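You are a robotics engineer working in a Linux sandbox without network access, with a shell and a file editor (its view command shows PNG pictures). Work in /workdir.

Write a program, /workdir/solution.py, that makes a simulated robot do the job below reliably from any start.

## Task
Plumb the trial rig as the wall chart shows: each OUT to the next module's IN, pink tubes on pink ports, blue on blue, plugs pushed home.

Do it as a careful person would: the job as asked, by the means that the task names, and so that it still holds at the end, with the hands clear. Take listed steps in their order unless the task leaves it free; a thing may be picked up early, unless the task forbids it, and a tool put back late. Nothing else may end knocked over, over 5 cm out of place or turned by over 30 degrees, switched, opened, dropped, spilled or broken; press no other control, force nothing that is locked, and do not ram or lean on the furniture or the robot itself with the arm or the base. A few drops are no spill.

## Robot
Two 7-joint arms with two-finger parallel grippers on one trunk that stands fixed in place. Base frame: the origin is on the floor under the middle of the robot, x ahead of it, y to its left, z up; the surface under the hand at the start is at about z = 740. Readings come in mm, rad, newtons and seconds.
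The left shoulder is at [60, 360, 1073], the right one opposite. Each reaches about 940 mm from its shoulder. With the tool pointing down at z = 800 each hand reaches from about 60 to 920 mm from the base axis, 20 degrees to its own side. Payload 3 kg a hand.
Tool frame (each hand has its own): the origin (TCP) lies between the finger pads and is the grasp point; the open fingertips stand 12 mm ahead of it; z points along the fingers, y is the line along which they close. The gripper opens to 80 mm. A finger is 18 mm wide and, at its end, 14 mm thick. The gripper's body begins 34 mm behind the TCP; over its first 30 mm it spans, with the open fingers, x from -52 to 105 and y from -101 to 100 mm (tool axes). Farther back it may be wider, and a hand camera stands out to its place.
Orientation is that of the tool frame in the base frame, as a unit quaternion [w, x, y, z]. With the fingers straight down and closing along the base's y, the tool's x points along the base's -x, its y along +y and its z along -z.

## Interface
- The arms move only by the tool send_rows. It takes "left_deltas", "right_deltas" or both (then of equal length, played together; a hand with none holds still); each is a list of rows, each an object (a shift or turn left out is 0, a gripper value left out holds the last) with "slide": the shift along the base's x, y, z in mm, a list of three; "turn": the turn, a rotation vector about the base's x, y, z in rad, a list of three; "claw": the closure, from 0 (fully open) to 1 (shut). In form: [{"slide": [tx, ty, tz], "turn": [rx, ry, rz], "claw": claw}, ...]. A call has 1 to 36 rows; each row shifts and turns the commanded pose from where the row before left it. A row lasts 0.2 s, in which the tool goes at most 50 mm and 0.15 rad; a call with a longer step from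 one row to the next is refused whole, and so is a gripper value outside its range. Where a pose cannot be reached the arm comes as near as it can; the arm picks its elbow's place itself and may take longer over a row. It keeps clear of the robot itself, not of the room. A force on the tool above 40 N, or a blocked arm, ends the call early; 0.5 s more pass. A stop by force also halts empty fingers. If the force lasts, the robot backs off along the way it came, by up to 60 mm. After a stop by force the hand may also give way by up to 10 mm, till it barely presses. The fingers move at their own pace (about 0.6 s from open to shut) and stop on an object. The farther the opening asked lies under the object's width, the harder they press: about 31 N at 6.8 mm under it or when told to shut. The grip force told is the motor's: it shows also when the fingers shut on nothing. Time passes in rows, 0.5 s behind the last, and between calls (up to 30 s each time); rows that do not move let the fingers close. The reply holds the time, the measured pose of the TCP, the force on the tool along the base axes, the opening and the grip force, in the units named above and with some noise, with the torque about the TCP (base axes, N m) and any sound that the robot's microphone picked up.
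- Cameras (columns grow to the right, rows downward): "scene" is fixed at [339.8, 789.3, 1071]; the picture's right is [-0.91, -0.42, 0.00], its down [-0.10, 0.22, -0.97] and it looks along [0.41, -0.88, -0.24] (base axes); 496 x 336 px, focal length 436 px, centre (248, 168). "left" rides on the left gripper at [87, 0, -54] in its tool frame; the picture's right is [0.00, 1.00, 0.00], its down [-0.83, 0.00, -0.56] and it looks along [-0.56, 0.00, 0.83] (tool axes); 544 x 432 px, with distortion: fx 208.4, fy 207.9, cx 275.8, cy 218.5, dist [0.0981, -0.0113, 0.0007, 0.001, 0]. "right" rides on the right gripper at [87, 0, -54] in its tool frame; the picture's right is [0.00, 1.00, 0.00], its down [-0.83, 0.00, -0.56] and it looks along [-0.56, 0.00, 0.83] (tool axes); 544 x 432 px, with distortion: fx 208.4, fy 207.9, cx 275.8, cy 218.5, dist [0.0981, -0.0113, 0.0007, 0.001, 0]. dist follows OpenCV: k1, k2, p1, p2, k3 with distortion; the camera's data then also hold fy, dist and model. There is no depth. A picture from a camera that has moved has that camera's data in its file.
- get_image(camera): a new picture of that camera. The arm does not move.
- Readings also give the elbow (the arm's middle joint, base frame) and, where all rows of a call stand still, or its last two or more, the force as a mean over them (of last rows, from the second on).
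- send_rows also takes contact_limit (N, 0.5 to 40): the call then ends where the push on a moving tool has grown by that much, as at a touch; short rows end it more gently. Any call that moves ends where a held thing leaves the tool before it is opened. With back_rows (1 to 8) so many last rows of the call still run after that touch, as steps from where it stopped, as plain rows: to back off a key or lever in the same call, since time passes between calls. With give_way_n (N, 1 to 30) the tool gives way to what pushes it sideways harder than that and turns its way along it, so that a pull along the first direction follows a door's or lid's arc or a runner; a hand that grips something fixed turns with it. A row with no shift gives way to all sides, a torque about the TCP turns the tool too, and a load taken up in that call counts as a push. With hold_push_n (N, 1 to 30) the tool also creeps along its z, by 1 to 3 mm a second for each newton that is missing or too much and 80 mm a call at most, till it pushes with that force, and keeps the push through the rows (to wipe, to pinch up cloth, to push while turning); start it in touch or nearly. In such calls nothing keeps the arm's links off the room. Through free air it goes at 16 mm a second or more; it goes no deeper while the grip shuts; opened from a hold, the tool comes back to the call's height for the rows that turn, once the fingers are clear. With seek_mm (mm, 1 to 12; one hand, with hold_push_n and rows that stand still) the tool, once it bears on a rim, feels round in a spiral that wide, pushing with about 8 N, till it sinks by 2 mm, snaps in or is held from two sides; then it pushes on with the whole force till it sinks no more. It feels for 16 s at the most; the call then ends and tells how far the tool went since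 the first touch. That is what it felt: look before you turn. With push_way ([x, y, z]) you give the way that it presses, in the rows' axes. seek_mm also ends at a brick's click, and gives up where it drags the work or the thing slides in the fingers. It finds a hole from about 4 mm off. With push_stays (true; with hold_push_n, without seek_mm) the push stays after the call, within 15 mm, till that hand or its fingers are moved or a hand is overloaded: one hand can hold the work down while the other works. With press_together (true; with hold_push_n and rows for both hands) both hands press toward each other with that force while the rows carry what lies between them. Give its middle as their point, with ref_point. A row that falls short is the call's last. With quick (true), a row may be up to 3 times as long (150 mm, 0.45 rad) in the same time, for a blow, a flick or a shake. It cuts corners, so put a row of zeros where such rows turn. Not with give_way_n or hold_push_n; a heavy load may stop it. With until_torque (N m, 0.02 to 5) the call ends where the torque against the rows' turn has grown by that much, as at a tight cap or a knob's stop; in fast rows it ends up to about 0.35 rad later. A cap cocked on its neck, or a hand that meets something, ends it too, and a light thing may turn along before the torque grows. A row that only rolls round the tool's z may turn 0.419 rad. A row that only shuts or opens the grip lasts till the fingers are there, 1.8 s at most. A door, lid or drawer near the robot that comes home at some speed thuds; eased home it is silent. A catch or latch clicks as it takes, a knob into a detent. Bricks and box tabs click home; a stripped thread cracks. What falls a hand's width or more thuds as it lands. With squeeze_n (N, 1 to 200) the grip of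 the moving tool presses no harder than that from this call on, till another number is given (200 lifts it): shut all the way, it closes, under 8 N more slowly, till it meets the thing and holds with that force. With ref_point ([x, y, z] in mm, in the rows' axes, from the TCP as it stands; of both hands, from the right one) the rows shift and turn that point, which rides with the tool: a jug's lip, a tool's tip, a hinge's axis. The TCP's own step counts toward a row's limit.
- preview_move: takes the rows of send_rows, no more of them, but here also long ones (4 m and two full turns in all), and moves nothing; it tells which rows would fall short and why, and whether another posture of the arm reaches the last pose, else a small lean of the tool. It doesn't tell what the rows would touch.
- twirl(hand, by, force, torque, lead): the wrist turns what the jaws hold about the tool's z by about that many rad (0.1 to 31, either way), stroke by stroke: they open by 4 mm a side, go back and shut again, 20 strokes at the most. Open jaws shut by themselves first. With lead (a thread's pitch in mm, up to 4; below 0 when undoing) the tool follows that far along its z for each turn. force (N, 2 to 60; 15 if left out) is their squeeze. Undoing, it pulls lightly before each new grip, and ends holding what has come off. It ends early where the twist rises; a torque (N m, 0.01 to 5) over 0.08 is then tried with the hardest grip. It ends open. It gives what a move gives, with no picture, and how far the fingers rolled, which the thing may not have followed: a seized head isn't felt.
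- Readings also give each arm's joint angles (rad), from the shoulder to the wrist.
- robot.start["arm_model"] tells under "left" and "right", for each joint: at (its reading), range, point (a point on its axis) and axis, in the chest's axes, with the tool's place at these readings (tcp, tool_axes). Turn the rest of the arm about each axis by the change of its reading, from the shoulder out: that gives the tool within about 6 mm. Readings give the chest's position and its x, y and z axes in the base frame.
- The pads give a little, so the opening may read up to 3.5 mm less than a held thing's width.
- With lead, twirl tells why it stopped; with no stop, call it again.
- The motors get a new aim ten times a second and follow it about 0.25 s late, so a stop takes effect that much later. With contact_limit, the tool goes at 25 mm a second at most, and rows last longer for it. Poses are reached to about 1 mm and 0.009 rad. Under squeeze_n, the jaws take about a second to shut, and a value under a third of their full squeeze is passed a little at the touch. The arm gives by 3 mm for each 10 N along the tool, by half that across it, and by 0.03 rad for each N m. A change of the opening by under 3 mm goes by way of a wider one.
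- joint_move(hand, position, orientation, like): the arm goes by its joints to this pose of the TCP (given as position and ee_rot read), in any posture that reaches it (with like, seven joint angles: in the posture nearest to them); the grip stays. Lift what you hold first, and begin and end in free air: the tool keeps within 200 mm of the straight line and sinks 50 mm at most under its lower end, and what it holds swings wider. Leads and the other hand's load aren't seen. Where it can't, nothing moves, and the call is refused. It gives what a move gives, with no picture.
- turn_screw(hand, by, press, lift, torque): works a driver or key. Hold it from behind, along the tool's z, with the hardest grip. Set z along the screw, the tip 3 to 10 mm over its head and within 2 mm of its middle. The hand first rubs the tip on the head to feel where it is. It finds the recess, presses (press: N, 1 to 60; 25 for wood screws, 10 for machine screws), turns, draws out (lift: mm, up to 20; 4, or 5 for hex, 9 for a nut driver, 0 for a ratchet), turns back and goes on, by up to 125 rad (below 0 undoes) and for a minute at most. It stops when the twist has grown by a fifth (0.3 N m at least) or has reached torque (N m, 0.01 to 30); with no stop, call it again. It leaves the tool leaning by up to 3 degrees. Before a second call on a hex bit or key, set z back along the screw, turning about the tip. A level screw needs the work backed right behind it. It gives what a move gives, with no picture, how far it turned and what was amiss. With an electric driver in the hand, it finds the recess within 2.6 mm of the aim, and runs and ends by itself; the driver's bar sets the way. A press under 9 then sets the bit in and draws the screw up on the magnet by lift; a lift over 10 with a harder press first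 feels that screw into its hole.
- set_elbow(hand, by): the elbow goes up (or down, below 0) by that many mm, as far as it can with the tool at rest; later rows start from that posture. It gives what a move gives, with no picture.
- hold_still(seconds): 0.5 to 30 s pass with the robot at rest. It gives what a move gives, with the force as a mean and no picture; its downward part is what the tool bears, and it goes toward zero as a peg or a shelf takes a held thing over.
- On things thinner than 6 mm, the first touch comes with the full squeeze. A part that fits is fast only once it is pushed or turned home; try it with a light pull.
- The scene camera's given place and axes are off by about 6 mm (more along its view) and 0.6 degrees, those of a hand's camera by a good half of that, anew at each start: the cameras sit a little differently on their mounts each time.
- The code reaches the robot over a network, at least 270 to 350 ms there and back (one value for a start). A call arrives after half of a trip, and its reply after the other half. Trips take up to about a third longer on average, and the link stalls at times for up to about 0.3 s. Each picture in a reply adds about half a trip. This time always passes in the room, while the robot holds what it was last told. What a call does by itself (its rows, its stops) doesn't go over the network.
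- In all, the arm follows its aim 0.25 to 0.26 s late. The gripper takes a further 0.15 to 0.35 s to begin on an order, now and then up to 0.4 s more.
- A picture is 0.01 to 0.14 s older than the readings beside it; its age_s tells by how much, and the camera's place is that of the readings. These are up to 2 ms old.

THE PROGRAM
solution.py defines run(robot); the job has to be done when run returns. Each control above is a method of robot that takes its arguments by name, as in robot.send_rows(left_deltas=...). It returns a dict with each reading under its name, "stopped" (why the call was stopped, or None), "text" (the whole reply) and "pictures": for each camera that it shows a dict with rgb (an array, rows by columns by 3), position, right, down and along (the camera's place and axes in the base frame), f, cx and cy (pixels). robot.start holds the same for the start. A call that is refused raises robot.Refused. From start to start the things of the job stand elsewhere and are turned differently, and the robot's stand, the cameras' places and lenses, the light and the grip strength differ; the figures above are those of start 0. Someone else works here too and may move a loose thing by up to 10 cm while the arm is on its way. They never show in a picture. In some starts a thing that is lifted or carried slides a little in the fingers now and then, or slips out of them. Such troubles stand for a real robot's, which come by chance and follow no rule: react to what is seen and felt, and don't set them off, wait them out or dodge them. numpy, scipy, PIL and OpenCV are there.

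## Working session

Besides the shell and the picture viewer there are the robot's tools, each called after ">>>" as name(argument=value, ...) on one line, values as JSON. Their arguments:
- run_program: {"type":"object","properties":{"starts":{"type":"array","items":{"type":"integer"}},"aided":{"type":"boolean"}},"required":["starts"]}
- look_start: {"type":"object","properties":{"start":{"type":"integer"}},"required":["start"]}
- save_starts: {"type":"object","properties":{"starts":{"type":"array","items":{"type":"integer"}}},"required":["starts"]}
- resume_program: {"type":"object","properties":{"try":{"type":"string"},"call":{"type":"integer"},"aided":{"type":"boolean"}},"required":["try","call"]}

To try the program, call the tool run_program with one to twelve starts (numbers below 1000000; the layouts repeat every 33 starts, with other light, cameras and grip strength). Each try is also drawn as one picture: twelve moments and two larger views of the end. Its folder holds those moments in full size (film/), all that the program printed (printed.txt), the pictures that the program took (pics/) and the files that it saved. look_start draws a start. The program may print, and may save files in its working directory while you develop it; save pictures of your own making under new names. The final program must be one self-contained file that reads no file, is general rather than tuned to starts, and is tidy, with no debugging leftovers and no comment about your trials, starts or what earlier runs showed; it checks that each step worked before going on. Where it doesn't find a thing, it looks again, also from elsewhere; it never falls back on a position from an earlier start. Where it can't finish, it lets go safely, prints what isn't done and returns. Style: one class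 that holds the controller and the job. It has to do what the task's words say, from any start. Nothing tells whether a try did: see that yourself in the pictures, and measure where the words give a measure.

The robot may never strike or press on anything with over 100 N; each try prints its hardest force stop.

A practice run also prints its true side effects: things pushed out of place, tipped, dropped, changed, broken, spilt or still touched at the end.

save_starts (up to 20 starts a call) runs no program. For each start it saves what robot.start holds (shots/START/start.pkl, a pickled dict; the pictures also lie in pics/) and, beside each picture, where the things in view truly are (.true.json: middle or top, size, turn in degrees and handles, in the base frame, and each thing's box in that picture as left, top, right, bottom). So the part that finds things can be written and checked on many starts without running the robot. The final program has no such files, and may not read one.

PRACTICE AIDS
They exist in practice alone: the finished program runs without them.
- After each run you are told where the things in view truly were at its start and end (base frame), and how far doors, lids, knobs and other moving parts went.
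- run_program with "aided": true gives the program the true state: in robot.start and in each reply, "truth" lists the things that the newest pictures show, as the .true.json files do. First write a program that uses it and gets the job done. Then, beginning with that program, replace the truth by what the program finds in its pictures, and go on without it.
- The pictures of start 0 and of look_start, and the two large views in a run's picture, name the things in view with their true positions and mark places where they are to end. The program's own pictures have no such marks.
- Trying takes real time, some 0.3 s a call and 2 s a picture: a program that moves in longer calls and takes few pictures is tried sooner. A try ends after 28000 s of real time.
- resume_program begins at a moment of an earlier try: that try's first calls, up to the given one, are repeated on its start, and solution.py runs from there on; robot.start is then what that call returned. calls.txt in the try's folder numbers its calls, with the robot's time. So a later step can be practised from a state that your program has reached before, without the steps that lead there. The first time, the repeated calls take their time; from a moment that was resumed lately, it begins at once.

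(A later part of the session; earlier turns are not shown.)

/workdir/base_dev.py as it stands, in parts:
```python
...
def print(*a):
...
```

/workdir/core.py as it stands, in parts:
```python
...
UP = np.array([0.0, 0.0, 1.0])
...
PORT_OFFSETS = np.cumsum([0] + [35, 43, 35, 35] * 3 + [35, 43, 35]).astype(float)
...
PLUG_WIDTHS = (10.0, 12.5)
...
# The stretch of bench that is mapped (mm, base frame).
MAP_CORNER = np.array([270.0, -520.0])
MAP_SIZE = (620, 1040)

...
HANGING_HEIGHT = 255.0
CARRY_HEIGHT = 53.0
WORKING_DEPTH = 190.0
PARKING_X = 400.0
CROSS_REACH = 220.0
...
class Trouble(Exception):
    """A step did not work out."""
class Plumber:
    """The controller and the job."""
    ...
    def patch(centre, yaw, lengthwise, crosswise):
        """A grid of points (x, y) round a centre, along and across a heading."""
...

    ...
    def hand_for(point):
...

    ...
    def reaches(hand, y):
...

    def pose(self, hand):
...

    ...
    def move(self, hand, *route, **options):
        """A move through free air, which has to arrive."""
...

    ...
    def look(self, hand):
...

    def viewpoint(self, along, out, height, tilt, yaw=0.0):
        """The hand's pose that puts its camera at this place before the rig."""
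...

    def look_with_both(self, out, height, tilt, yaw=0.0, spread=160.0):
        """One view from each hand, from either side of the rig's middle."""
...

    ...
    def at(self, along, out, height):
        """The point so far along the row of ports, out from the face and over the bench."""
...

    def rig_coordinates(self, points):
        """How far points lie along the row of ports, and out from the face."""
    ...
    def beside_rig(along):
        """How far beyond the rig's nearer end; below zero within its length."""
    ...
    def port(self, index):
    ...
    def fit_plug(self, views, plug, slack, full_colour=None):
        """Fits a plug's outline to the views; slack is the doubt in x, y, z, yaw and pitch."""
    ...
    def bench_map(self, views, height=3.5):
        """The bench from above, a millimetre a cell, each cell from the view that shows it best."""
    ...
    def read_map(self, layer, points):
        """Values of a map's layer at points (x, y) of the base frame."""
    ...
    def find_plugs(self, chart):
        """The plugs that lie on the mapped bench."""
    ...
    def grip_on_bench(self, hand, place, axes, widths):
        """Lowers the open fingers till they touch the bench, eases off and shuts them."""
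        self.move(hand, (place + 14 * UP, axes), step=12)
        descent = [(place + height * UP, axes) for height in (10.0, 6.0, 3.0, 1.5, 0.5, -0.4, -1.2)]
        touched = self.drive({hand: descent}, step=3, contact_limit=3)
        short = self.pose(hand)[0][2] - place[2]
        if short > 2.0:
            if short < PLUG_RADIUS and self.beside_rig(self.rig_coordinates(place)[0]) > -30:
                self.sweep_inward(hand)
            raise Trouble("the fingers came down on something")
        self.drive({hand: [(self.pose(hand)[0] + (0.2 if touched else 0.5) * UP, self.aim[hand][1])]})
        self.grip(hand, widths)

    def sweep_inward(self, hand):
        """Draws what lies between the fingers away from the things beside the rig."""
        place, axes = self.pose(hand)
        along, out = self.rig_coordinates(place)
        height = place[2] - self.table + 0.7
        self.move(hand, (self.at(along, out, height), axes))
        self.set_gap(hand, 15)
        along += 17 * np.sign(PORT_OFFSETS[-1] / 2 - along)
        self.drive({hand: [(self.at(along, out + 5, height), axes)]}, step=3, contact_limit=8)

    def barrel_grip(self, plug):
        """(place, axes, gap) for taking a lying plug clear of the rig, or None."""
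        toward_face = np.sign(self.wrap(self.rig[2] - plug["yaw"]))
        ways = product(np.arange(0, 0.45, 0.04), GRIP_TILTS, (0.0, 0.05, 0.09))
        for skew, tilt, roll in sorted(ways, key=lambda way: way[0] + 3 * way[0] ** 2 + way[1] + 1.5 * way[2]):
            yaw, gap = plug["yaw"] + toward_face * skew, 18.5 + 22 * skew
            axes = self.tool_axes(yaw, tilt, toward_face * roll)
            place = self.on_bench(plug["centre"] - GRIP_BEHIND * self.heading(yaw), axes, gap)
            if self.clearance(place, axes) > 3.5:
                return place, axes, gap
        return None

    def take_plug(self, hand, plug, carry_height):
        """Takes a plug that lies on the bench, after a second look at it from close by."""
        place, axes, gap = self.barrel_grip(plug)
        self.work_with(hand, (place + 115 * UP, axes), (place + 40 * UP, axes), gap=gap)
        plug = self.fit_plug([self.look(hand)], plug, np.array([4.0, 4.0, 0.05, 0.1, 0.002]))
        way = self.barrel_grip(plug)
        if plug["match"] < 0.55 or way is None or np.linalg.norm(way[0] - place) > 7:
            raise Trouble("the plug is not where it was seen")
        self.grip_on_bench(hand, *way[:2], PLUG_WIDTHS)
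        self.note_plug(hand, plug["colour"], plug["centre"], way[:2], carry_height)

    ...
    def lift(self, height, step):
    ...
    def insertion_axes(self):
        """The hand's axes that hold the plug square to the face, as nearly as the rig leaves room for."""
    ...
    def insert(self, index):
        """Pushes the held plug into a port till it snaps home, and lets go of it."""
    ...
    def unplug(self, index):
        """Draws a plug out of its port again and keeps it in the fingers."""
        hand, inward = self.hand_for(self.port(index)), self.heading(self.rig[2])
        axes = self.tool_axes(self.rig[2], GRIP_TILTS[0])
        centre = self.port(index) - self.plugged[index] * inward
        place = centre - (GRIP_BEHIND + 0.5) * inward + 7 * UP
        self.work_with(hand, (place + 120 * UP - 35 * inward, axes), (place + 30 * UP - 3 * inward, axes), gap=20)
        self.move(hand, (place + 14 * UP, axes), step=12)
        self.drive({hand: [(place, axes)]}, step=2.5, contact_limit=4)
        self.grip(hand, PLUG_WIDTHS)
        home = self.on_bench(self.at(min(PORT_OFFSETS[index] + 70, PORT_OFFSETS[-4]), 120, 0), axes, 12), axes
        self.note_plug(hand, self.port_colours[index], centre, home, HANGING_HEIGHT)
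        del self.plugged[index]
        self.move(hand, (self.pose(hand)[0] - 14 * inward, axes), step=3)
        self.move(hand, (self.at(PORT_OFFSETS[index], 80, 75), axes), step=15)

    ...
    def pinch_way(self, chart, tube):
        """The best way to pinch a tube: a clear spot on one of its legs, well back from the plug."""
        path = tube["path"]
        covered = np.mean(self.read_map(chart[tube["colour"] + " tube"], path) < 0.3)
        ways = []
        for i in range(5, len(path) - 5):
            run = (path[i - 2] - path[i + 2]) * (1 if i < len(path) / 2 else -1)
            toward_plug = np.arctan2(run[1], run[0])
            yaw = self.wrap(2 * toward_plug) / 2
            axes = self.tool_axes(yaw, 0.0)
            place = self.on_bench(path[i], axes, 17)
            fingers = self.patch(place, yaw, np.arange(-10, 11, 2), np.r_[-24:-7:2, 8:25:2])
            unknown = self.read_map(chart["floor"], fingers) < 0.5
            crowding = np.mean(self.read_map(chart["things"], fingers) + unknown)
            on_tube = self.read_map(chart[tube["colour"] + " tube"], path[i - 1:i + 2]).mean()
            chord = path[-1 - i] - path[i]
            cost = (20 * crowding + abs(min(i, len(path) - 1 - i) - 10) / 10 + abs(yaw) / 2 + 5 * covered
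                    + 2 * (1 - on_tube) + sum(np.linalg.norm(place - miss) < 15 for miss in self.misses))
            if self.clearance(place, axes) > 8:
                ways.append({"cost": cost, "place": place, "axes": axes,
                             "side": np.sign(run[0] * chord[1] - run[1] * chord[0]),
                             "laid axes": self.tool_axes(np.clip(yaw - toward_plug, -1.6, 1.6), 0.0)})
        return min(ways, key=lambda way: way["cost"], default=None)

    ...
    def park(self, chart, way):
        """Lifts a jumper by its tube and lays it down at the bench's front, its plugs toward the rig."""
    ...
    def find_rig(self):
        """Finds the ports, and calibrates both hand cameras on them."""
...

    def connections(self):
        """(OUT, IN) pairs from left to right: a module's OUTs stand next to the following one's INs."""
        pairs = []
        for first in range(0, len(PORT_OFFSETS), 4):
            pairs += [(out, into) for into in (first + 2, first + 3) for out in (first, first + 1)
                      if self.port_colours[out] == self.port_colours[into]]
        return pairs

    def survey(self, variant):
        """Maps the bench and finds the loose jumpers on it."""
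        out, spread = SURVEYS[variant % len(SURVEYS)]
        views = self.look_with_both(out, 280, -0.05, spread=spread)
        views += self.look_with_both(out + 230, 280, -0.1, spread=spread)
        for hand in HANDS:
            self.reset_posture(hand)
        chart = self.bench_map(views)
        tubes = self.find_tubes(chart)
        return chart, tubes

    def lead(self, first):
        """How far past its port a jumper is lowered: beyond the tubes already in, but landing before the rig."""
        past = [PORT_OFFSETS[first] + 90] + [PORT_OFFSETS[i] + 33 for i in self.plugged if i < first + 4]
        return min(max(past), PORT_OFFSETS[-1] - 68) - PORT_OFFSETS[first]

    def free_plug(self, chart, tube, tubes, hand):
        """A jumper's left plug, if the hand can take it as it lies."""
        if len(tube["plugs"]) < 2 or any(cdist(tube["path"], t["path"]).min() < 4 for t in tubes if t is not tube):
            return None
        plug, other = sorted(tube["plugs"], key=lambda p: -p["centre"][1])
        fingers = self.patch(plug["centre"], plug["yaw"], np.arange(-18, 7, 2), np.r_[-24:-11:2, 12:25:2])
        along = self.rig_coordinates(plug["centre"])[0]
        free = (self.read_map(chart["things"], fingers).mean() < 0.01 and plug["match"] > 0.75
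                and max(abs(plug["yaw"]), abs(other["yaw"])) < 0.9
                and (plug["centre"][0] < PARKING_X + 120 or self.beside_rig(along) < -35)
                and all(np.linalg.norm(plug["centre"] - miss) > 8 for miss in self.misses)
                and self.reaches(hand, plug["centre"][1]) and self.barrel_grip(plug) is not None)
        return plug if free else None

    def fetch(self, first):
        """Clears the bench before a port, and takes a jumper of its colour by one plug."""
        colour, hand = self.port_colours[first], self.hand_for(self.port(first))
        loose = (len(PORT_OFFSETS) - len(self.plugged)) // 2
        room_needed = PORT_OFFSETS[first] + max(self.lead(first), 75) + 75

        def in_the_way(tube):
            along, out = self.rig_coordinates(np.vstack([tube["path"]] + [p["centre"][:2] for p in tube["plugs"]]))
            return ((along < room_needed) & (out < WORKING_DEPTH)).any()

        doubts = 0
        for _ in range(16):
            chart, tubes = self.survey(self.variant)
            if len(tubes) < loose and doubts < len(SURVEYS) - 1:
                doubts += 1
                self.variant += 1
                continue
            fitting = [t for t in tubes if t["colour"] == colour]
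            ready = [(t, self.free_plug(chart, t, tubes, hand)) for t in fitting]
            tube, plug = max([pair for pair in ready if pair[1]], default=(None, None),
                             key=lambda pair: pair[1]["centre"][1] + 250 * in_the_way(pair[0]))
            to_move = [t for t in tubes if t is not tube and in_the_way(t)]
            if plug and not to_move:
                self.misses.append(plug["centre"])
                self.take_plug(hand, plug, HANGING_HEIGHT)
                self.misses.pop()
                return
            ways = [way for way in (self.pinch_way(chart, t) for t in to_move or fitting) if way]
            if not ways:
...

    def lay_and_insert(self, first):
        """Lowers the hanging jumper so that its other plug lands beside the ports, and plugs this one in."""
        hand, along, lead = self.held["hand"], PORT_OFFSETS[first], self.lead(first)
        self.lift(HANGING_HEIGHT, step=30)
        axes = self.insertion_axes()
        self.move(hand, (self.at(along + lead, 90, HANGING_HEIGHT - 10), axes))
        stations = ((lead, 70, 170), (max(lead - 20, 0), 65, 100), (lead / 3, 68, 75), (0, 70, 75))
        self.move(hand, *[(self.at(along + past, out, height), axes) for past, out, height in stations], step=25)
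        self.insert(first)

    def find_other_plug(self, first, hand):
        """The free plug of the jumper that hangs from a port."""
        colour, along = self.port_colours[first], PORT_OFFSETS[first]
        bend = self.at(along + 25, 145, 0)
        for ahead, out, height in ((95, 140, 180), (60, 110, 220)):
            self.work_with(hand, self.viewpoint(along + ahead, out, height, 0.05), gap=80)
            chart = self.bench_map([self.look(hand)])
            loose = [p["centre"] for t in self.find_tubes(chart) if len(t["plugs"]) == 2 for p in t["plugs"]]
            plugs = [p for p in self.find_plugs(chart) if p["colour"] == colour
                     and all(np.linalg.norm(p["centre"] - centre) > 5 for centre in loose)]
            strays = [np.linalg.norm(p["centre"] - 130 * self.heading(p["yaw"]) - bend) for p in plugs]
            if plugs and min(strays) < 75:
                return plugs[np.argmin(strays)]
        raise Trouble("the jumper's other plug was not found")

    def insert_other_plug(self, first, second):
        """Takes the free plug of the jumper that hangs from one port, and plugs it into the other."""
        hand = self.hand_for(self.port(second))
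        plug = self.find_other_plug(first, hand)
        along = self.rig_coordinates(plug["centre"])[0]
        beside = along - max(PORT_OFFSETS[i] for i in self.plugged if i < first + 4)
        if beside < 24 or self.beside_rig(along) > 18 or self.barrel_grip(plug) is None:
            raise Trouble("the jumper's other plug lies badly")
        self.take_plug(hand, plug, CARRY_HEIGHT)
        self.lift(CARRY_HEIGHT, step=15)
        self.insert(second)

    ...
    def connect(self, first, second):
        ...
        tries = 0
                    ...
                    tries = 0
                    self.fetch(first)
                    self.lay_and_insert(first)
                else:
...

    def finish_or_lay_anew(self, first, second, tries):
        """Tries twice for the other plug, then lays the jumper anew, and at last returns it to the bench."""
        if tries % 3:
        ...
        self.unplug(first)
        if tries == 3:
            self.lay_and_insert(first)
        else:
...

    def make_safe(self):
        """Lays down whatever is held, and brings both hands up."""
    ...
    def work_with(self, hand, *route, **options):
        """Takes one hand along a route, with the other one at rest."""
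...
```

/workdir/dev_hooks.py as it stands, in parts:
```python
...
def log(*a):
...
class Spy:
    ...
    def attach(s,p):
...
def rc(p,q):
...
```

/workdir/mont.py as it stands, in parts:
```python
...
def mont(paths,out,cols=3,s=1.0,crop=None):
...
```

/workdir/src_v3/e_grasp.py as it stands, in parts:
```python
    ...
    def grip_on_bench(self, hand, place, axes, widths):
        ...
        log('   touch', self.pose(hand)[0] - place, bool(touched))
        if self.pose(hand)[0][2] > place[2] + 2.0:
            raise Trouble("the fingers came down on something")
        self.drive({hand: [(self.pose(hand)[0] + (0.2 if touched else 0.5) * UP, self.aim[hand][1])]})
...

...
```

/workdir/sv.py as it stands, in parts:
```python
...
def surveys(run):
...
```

View /workdir/view/a.png

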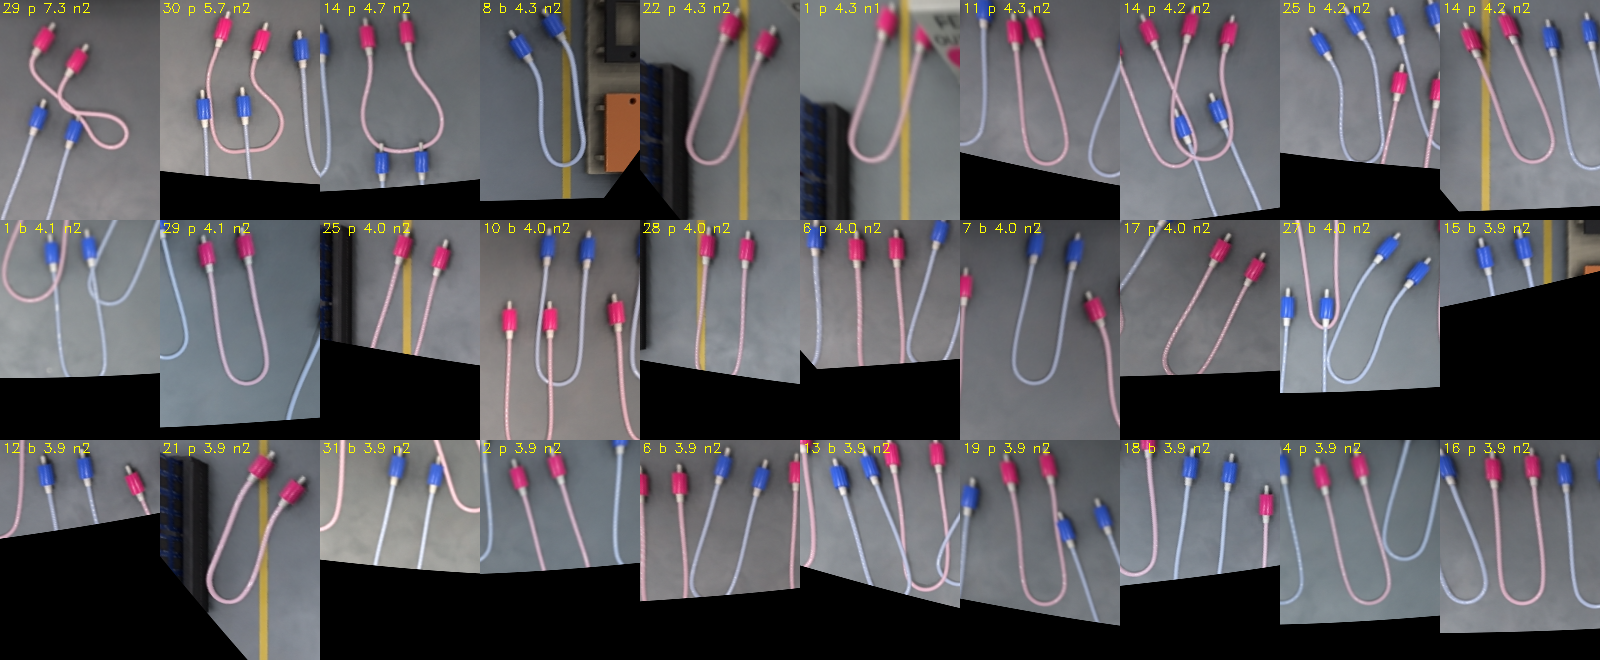

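```bash
cd /workdir && python3 - <<'EOF'
import sv,re
S=sv.surveys('020_start31'); print(S[9],S[10],S[11])
L=open('runs/020_start31/log.txt').read().split('\n')
i=[k for k,l in enumerate(L) if 'park 0.24' in l][0]
print('\n'.join(l[:140] for l in L[i:i+18]))
n=int(re.search(r'#(\d+)',[l for l in L[i:] if 'img' in l][0])[1])
from mont import mont
d='runs/020_start31/v%03d.png'
mont([d%S[9][1],d%n,d%S[11][2]],'view/a.png',3,1.0,None)
EOF
grep -h '^rig' runs/0{15,17,20}*/log.txt | grep -oE '[pb]{16}' | sort | uniq -c
```

```text
[283, 284, 286, 287] [303, 304, 306, 307] [311, 312, 314, 315]
  park 0.24 [ 644.1 -210.2  752.7] -> [400.  90.] -1.0
  #290 t635 l [428.3, 502.3, 1021.1] F[0.1, 0.5, -0.9] g80.0
  #291 t638 r [644.3, -210.3, 791.0] F[1.0, -0.2, -0.3] g17.3
  #292 img right
   ridge 2.94 1.0
  #293 t641 r [644.1, -209.2, 768.1] F[-0.4, 1.0, 0.2] g17.3
  #294 t643 r [643.7, -210.9, 752.4] F[-0.1, -0.3, 0.1] g17.3
   touch [-0.4 -0.7 -0.3] False
  #295 t644 r [643.3, -210.8, 753.1] F[0.1, -1.2, 0.8] g17.3
   eased [-0.8 -0.6  0.4]
  #296 t646 r [643.5, -210.9, 753.2] F[0.1, -0.1, 0.7] g3.1
   gap 3.1
  #297 t649 r [642.4, -210.3, 939.6] F[-0.1, -0.7, -1.0] g3.1
  #298 t652 r [431.3, 54.4, 940.9] F[-1.1, 0.4, -0.2] g2.8
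  #299 t656 r [400.1, 115.3, 756.2] F[-0.5, 0.7, -1.1] g2.8
  #300 t658 r [400.1, 114.9, 755.7] F[0.6, 0.7, 1.2] g19.0
  #301 t660 r [401.7, 115.9, 891.1] F[-0.5, -0.2, -0.7] g19.0
  #302 t664 l [686.0, 97.3, 963.0] F[-0.8, -0.3, -0.1] g80.0 r [660.6, -231.3, 960.7] F[0.6, 0.1, 0.0] g80.0
     24 pbpbbpbppbbpbpbp
```

View /workdir/view/a.png

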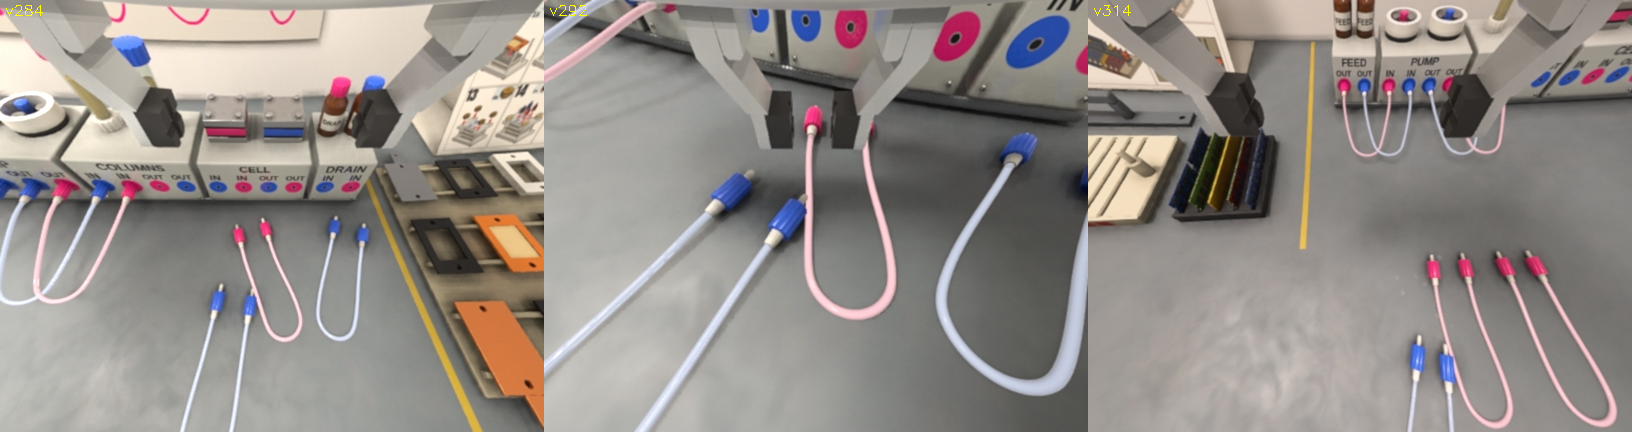

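```bash
cd /workdir && python3 - <<'EOF'
import re
def sub(path,a,b):
    s=open(path).read(); assert s.count(a)==1,(path,a,s.count(a)); open(path,'w').write(s.replace(a,b))
def cut(path,start,end,new=''):
    s=open(path).read(); i=s.index(start); j=s.index(end,i); open(path,'w').write(s[:i]+new+s[j:])
f='src/f_job.py'; e='src/e_grasp.py'; a='src/a_head.py'
sub(a,'''MAP_CORNER = np.array([270.0, -520.0])
MAP_SIZE = (620, 1040)''','''MAP_CORNER = np.array([180.0, -520.0])
MAP_SIZE = (710, 1040)''')
cut(e,'    def sweep_inward','    def barrel_grip')
cut(e,'''        short = self.pose(hand)[0][2] - place[2]''','''            raise Trouble("the fingers came down''','''        if self.pose(hand)[0][2] > place[2] + 2.0:
''')
cut(e,'    def take_plug','        plug = self.fit_plug([self.look','''    def take_plug(self, hand, plug, carry_height, aside=0.0):
        """Takes a plug that lies on the bench, after a second look at it from close by.

        The hand comes down so far aside along the row, and from there nudges a tube that is in its way.
        """
        place, axes, gap = self.barrel_grip(plug)
        detour = self.at(aside, 0, 0) - self.at(0, 0, 0)
        self.work_with(hand, (place + detour + 115 * UP, axes), (place + detour + 40 * UP, axes), gap=gap)
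''')
sub(e,'''        self.grip_on_bench(hand, *way[:2], PLUG_WIDTHS)
''','''        if aside:
            self.move(hand, (way[0] + detour + 15 * UP, way[1]), step=12)
        self.grip_on_bench(hand, *way[:2], PLUG_WIDTHS)
''')
sub(e,'''self.at(min(PORT_OFFSETS[index] + 70, PORT_OFFSETS[-4]), 120, 0)''','''self.at(np.clip(PORT_OFFSETS[index], 110, 450), 220, 0)''')
sub(e,'''            chord = path[-1 - i] - path[i]
            cost = (20 * crowding + abs(min(i, len(path) - 1 - i) - 10) / 10 + abs(yaw) / 2 + 5 * covered
                    + 2 * (1 - on_tube) + sum(np.linalg.norm(place - miss) < 15 for miss in self.misses))
''','''            doubled = (np.linalg.norm(path - path[i], axis=1) < 16).sum() > 7
            outlying = max(self.beside_rig(self.rig_coordinates(place)[0]), 0)
            chord = path[-1 - i] - path[i]
            cost = (20 * crowding + abs(min(i, len(path) - 1 - i) - 10) / 10 + abs(yaw) / 2 + 5 * covered
                    + 2 * (1 - on_tube) + 3 * doubled + outlying / 50
                    + sum(np.linalg.norm(place - miss) < 15 for miss in self.misses))
''')
cut(f,'    def connections','    def survey','''    def connections(self):
        """The pairs of ports to join, in an order that leaves each jumper's second plug room to land.

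        A module's OUTs stand next to the following one's INs. The work goes from both ends of the rig
        toward the widest pair, whose own span is room enough.
        """
        pairs = []
        for first in range(0, len(PORT_OFFSETS), 4):
            pairs += [(out, into) for into in (first + 2, first + 3) for out in (first, first + 1)
                      if self.port_colours[out] == self.port_colours[into]]
        widest = max(pairs, key=lambda pair: pair[1] - pair[0])
        split = pairs.index(widest)
        return pairs[:split] + [pair[::-1] for pair in pairs[:split:-1]] + [widest]

''')
sub(f,'''        views += self.look_with_both(out + 230, 280, -0.1, spread=spread)
''','''        front = self.rig_coordinates([PARKING_X - 50, 0.0])[1]
        views += self.look_with_both(front, 280, -0.3, spread=spread)
''')
cut(f,'    def lead(','        fingers = self.patch(plug','''    def plugged_beyond(self, first, second):
        """How far the plugs in the rig stand beyond the first port, counted toward the second."""
        return np.sign(second - first) * (PORT_OFFSETS[list(self.plugged)] - PORT_OFFSETS[first])

    def free_plug(self, chart, tube, tubes, hand, toward):
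        """The plug to hold a jumper by, so that the other trails toward one side, if it can be taken as it lies."""
        if len(tube["plugs"]) < 2 or any(cdist(tube["path"], t["path"]).min() < 4 for t in tubes if t is not tube):
            return None
        plug, other = sorted(tube["plugs"], key=lambda p: -toward * p["centre"][1])
''')
cut(f,'    def fetch(','        doubts = 0','''    def fetch(self, first, second):
        """Clears the bench before two ports, and takes a jumper of their colour by one plug."""
        colour, hand, toward = self.port_colours[first], self.hand_for(self.port(first)), np.sign(second - first)
        loose = (len(PORT_OFFSETS) - len(self.plugged)) // 2

        def in_the_way(tube):
            along, out = self.rig_coordinates(np.vstack([tube["path"]] + [p["centre"][:2] for p in tube["plugs"]]))
            return ((toward * (along - PORT_OFFSETS[first]) < WORKING_WIDTH) & (out < WORKING_DEPTH)).any()

''')
sub(a,'WORKING_DEPTH = 190.0\n','WORKING_WIDTH = 165.0\nWORKING_DEPTH = 190.0\nLEADS = (90.0, 45.0, 120.0)\n')
sub(f,'self.free_plug(chart, t, tubes, hand))','self.free_plug(chart, t, tubes, hand, toward))')
sub(f,'key=lambda pair: pair[1]["centre"][1] + 250','key=lambda pair: toward * pair[1]["centre"][1] + 250')
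cut(f,'    def lay_and_insert','            chart = self.bench_map([self.look','''    def lay_and_insert(self, first, second, lead):
        """Lowers the hanging jumper past the first port, so that its other plug lands there, and plugs this one in."""
        hand, along, toward = self.held["hand"], PORT_OFFSETS[first], np.sign(second - first)
        beyond = self.plugged_beyond(first, second)
        lead = min([lead, *(beyond[beyond > 120] - 88)])
        self.lift(HANGING_HEIGHT, step=30)
        axes = self.insertion_axes()
        self.move(hand, (self.at(along + toward * lead, 90, HANGING_HEIGHT - 10), axes))
        stations = ((lead, 70, 170), (lead - 20, 65, 100), (lead / 3, 68, 75), (0, 70, 75))
        self.move(hand, *[(self.at(along + toward * past, out, height), axes) for past, out, height in stations],
                  step=25)
        self.insert(first)

    def find_other_plug(self, first, toward, hand):
        """The free plug of the jumper that hangs from a port."""
        colour, along = self.port_colours[first], PORT_OFFSETS[first]
        bend = self.at(along + toward * 25, 145, 0)
        for ahead, out, height in ((95, 140, 180), (60, 110, 220)):
            self.work_with(hand, self.viewpoint(along + toward * ahead, out, height, 0.05), gap=80)
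''')
cut(f,'''        hand = self.hand_for(self.port(second))''','''        self.lift(CARRY_HEIGHT''','''        hand, toward = self.hand_for(self.port(second)), np.sign(second - first)
        plug = self.find_other_plug(first, toward, hand)
        along = self.rig_coordinates(plug["centre"])[0]
        room = toward * (along - PORT_OFFSETS[first]) - self.plugged_beyond(first, second)
        behind, ahead = min(room[room >= 0], default=np.inf), min(-room[room < 0], default=np.inf)
        if behind < 10 or ahead < 24 or self.beside_rig(along) > -20 or self.barrel_grip(plug) is None:
            raise Trouble("the jumper's other plug lies badly")
        self.take_plug(hand, plug, CARRY_HEIGHT, aside=toward * max(34 - behind, 0))
''')
sub(f,'''                    self.fetch(first)
                    self.lay_and_insert(first)''','''                    self.fetch(first, second)
                    self.lay_and_insert(first, second, LEADS[0])''')
sub(f,'''        """Tries twice for the other plug, then lays the jumper anew, and at last returns it to the bench."""''','''        """Tries twice for the other plug, then lays the jumper in another way, and at last returns it to the bench."""''')
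sub(f,'''        if tries == 3:
            self.lay_and_insert(first)''','''        if tries // 3 < len(LEADS):
            self.lay_and_insert(first, second, LEADS[tries // 3])''')
EOF
cat > exp8.py <<'EOF'
def wav(t):
    hd=np.unwrap(np.arctan2(*np.diff(t['path'][::2],axis=0).T[::-1])); return np.abs(np.diff(hd)).sum()
def run(robot):
    spy=Spy(robot); p=Plumber(spy); spy.attach(p)
    p.find_rig()
    for k in range(10):
        chart,tubes=p.survey(0)
        bent=max(tubes,key=wav)
        log('  wav',[round(wav(t),1) for t in tubes])
        def inway(t):
            a,o=p.rig_coordinates(t['path']); return ((a>130)&(a<480)&(o<200)).any()
        ways=[w for w in (p.pinch_way(chart,t) for t in tubes if inway(t)) if w]
        if not ways: break
        try: p.park(chart,min(ways,key=lambda w:w['cost']))
        except Trouble as t: log('TROUBLE',t); p.make_safe()
    hand='right'; first=8
    for k in range(5):
        chart,tubes=p.survey(0); bent=max(tubes,key=wav)
        log('  bent',[rc(p,q) for q in bent['plugs']])
        def crowd(q): return p.read_map(chart["things"], p.patch(q["centre"], q["yaw"], np.arange(-18, 7, 2), np.r_[-24:-11:2, 12:25:2])).mean()
        log('  crowd',[crowd(q) for q in bent['plugs']])
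        q=min(bent['plugs'],key=crowd)
        try:
            if crowd(q)<0.01 and abs(q['yaw'])<1.9:
                hand=p.hand_for(q['centre']) if not p.reaches('right',q['centre'][1]) else 'right'
                p.take_plug(hand,q,HANGING_HEIGHT); break
            p.park(chart,p.pinch_way(chart,bent))
        except Trouble as t: log('TROUBLE',t); p.make_safe()
    if not p.held: return
    for second,lead in ((11,60),(11,90),(11,130),(5,60),(5,90),(5,130),(11,25),(5,25)):
        p.lay_and_insert(first,second,lead)
        p.work_with(hand,p.viewpoint(PORT_OFFSETS[first]+np.sign(second-first)*40,170,230,0.0),gap=80)
        chart=p.bench_map([p.look(hand)])
        log('EXP',second,lead,[(rc(p,q),p.barrel_grip(q) is not None) for q in p.find_plugs(chart) if q['colour']=='pink' and abs(p.rig_coordinates(q['centre'])[0]-296)<170])
        p.unplug(first); hand=p.held['hand']
    p.make_safe(); p.survey(0)
EOF
python3 build.py dev_hooks.py exp8.py && python3 -c "import solution" && awk 'length>120' core.py; sed -n '/def connections/,/def joined/p' src/f_job.py | grep -n 'lead\|landing' 
```

```text
79:    def lay_and_insert(self, first, second, lead):
83:        lead = min([lead, *(beyond[beyond > 120] - 88)])
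86:        self.move(hand, (self.at(along + toward * lead, 90, HANGING_HEIGHT - 10), axes))
87:        stations = ((lead, 70, 170), (lead - 20, 65, 100), (lead / 3, 68, 75), (0, 70, 75))
```

>>> run_program(starts=[29,62,30,14])

```text
start 29: the program ran to its end; ended at 636 s after 294 calls; force stops 0; side effects: none; picture: runs/021_start29/film.png
truly, at the start (base frame, mm): pink jumper tube middle [552.0, 269.0, 743.0]; pink luer plug middle [627.0, 237.0, 746.0], turned -127.0 degrees; pink luer plug middle [603.0, 206.0, 746.0], turned -127.0 degrees; blue jumper tube middle [628.0, 173.0, 743.0]; blue luer plug middle [711.0, 182.0, 746.0], turned -103.0 degrees; blue luer plug middle [702.0, 144.0, 746.0], turned -103.0 degrees; pink jumper tube middle [597.0, 102.0, 743.0]; pink luer plug middle [676.0, 79.0, 746.0], turned -120.0 degrees; pink luer plug middle [656.0, 46.0, 746.0], turned -120.0 degrees; blue jumper tube middle [644.0, 1.0, 743.0]; blue luer plug middle [716.0, 39.0, 746.0], turned -76.0 degrees; blue luer plug middle [726.0, 1.0, 746.0], turned -76.0 degrees; pink jumper tube middle [618.0, -81.0, 743.0]; pink luer plug middle [692.0, -46.0, 746.0], turned -78.0 degrees; pink luer plug middle [700.0, -84.0, 746.0], turned -78.0 degrees; blue jumper tube middle [556.0, -161.0, 743.0]
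truly, at the end (base frame, mm): pink jumper tube middle [552.0, 269.0, 743.0]; pink luer plug middle [627.0, 237.0, 746.0], turned -127.0 degrees; pink luer plug middle [603.0, 206.0, 746.0], turned -127.0 degrees; blue jumper tube middle [628.0, 173.0, 743.0]; blue luer plug middle [711.0, 182.0, 746.0], turned -103.0 degrees; blue luer plug middle [702.0, 144.0, 746.0], turned -103.0 degrees; pink jumper tube middle [597.0, 102.0, 743.0]; pink luer plug middle [676.0, 79.0, 746.0], turned -120.0 degrees; pink luer plug middle [656.0, 46.0, 746.0], turned -120.0 degrees; blue jumper tube middle [391.0, 210.0, 743.0]; blue luer plug middle [471.0, 240.0, 746.0], turned -83.0 degrees; blue luer plug middle [469.0, 183.0, 746.0], turned -93.0 degrees; pink jumper tube middle [393.0, 92.0, 743.0]; pink luer plug middle [469.0, 137.0, 746.0], turned -73.0 degrees; pink luer plug middle [473.0, 64.0, 746.0], turned -92.0 degrees; blue jumper tube middle [384.0, -229.0, 743.0]

start 62: the program ran to its end; ended at 646 s after 294 calls; force stops 0; side effects: none; picture: runs/021_start62/film.png
truly, at the start (base frame, mm): pink jumper tube middle [552.0, 269.0, 743.0]; pink luer plug middle [627.0, 237.0, 746.0], turned -127.0 degrees; pink luer plug middle [603.0, 206.0, 746.0], turned -127.0 degrees; blue jumper tube middle [628.0, 173.0, 743.0]; blue luer plug middle [711.0, 181.0, 746.0], turned -103.0 degrees; blue luer plug middle [702.0, 143.0, 746.0], turned -103.0 degrees; pink jumper tube middle [597.0, 102.0, 743.0]; pink luer plug middle [676.0, 79.0, 746.0], turned -120.0 degrees; pink luer plug middle [656.0, 45.0, 746.0], turned -120.0 degrees; blue jumper tube middle [644.0, 1.0, 743.0]; blue luer plug middle [716.0, 39.0, 746.0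], turned -76.0 degrees; blue luer plug middle [726.0, 1.0, 746.0], turned -76.0 degrees; pink jumper tube middle [618.0, -81.0, 743.0]; pink luer plug middle [692.0, -46.0, 746.0], turned -78.0 degrees; pink luer plug middle [700.0, -84.0, 746.0], turned -78.0 degrees; blue jumper tube middle [556.0, -161.0, 743.0]
truly, at the end (base frame, mm): pink jumper tube middle [552.0, 269.0, 743.0]; pink luer plug middle [627.0, 237.0, 746.0], turned -127.0 degrees; pink luer plug middle [603.0, 206.0, 746.0], turned -127.0 degrees; blue jumper tube middle [628.0, 173.0, 743.0]; blue luer plug middle [711.0, 181.0, 746.0], turned -103.0 degrees; blue luer plug middle [702.0, 143.0, 746.0], turned -103.0 degrees; pink jumper tube middle [597.0, 102.0, 743.0]; pink luer plug middle [676.0, 79.0, 746.0], turned -120.0 degrees; pink luer plug middle [656.0, 45.0, 746.0], turned -120.0 degrees; blue jumper tube middle [390.0, 201.0, 743.0]; blue luer plug middle [470.0, 227.0, 746.0], turned -86.0 degrees; blue luer plug middle [468.0, 176.0, 746.0], turned -92.0 degrees; pink jumper tube middle [394.0, 102.0, 743.0]; pink luer plug middle [471.0, 125.0, 746.0], turned -90.0 degrees; pink luer plug middle [475.0, 81.0, 746.0], turned -91.0 degrees; blue jumper tube middle [390.0, -232.0, 743.0]

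start 30: the program ran to its end; ended at 616 s after 295 calls; force stops 0; side effects: none; picture: runs/021_start30/film.png
truly, at the start (base frame, mm): pink jumper tube middle [602.0, 308.0, 743.0]; pink luer plug middle [675.0, 345.0, 746.0], turned -77.0 degrees; pink luer plug middle [683.0, 307.0, 746.0], turned -77.0 degrees; blue jumper tube middle [508.0, 167.0, 744.0]; blue luer plug middle [586.0, 193.0, 746.0], turned -85.0 degrees; blue luer plug middle [589.0, 154.0, 747.0], turned -85.0 degrees; pink jumper tube middle [586.0, 156.0, 743.0]; pink luer plug middle [664.0, 175.0, 746.0], turned -107.0 degrees; pink luer plug middle [653.0, 137.0, 746.0], turned -107.0 degrees; blue jumper tube middle [569.0, 68.0, 745.0]; blue luer plug middle [644.0, 98.0, 746.0], turned -84.0 degrees; blue luer plug middle [651.0, 63.0, 747.0], turned -80.0 degrees; pink jumper tube middle [576.0, 33.0, 743.0]; pink luer plug middle [657.0, 21.0, 746.0], turned -113.0 degrees; pink luer plug middle [642.0, -15.0, 746.0], turned -113.0 degrees; blue jumper tube middle [600.0, -69.0, 743.0]
truly, at the end (base frame, mm): pink jumper tube middle [602.0, 308.0, 743.0]; pink luer plug middle [675.0, 345.0, 746.0], turned -77.0 degrees; pink luer plug middle [683.0, 307.0, 746.0], turned -77.0 degrees; blue jumper tube middle [389.0, 2.0, 743.0]; blue luer plug middle [467.0, 26.0, 746.0], turned -89.0 degrees; blue luer plug middle [470.0, -17.0, 746.0], turned -89.0 degrees; pink jumper tube middle [470.0, 56.0, 749.0]; pink luer plug middle [534.0, 110.0, 746.0], turned -79.0 degrees; pink luer plug middle [543.0, 53.0, 747.0], turned -93.0 degrees; blue jumper tube middle [390.0, 181.0, 743.0]; blue luer plug middle [468.0, 205.0, 746.0], turned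 -89.0 degrees; blue luer plug middle [470.0, 158.0, 746.0], turned -92.0 degrees; pink jumper tube middle [396.0, 278.0, 743.0]; pink luer plug middle [475.0, 303.0, 746.0], turned -87.0 degrees; pink luer plug middle [475.0, 255.0, 746.0], turned -91.0 degrees; blue jumper tube middle [393.0, 95.0, 743.0]

start 14: the program ran to its end; ended at 629 s after 295 calls; force stops 1, the hardest at 40 N; side effects: none; picture: runs/021_start14/film.png
truly, at the start (base frame, mm): pink jumper tube middle [614.0, 238.0, 743.0]; pink luer plug middle [682.0, 284.0, 746.0], turned -70.0 degrees; pink luer plug middle [695.0, 248.0, 746.0], turned -70.0 degrees; blue jumper tube middle [609.0, 173.0, 743.0]; blue luer plug middle [684.0, 206.0, 746.0], turned -80.0 degrees; blue luer plug middle [690.0, 168.0, 746.0], turned -80.0 degrees; pink jumper tube middle [638.0, 21.0, 743.0]; pink luer plug middle [703.0, 71.0, 746.0], turned -67.0 degrees; pink luer plug middle [719.0, 35.0, 746.0], turned -67.0 degrees; blue jumper tube middle [560.0, -47.0, 743.0]; blue luer plug middle [626.0, 2.0, 746.0], turned -67.0 degrees; blue luer plug middle [641.0, -34.0, 746.0], turned -67.0 degrees; pink jumper tube middle [644.0, -16.0, 749.0]; pink luer plug middle [725.0, -6.0, 746.0], turned -103.0 degrees; pink luer plug middle [716.0, -44.0, 746.0], turned -103.0 degrees; blue jumper tube middle [619.0, -143.0, 743.0]
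truly, at the end (base frame, mm): pink jumper tube middle [614.0, 238.0, 743.0]; pink luer plug middle [682.0, 284.0, 746.0], turned -70.0 degrees; pink luer plug middle [695.0, 248.0, 746.0], turned -70.0 degrees; blue jumper tube middle [609.0, 173.0, 743.0]; blue luer plug middle [684.0, 206.0, 746.0], turned -80.0 degrees; blue luer plug middle [690.0, 168.0, 746.0], turned -80.0 degrees; pink jumper tube middle [392.0, -91.0, 743.0]; pink luer plug middle [470.0, -65.0, 746.0], turned -89.0 degrees; pink luer plug middle [472.0, -117.0, 746.0], turned -93.0 degrees; blue jumper tube middle [393.0, 302.0, 743.0]; blue luer plug middle [471.0, 323.0, 746.0], turned -89.0 degrees; blue luer plug middle [473.0, 287.0, 746.0], turned -87.0 degrees; pink jumper tube middle [393.0, 196.0, 743.0]; pink luer plug middle [470.0, 224.0, 747.0], turned -92.0 degrees; pink luer plug middle [470.0, 172.0, 746.0], turned -99.0 degrees; blue jumper tube middle [392.0, 2.0, 743.0]
```

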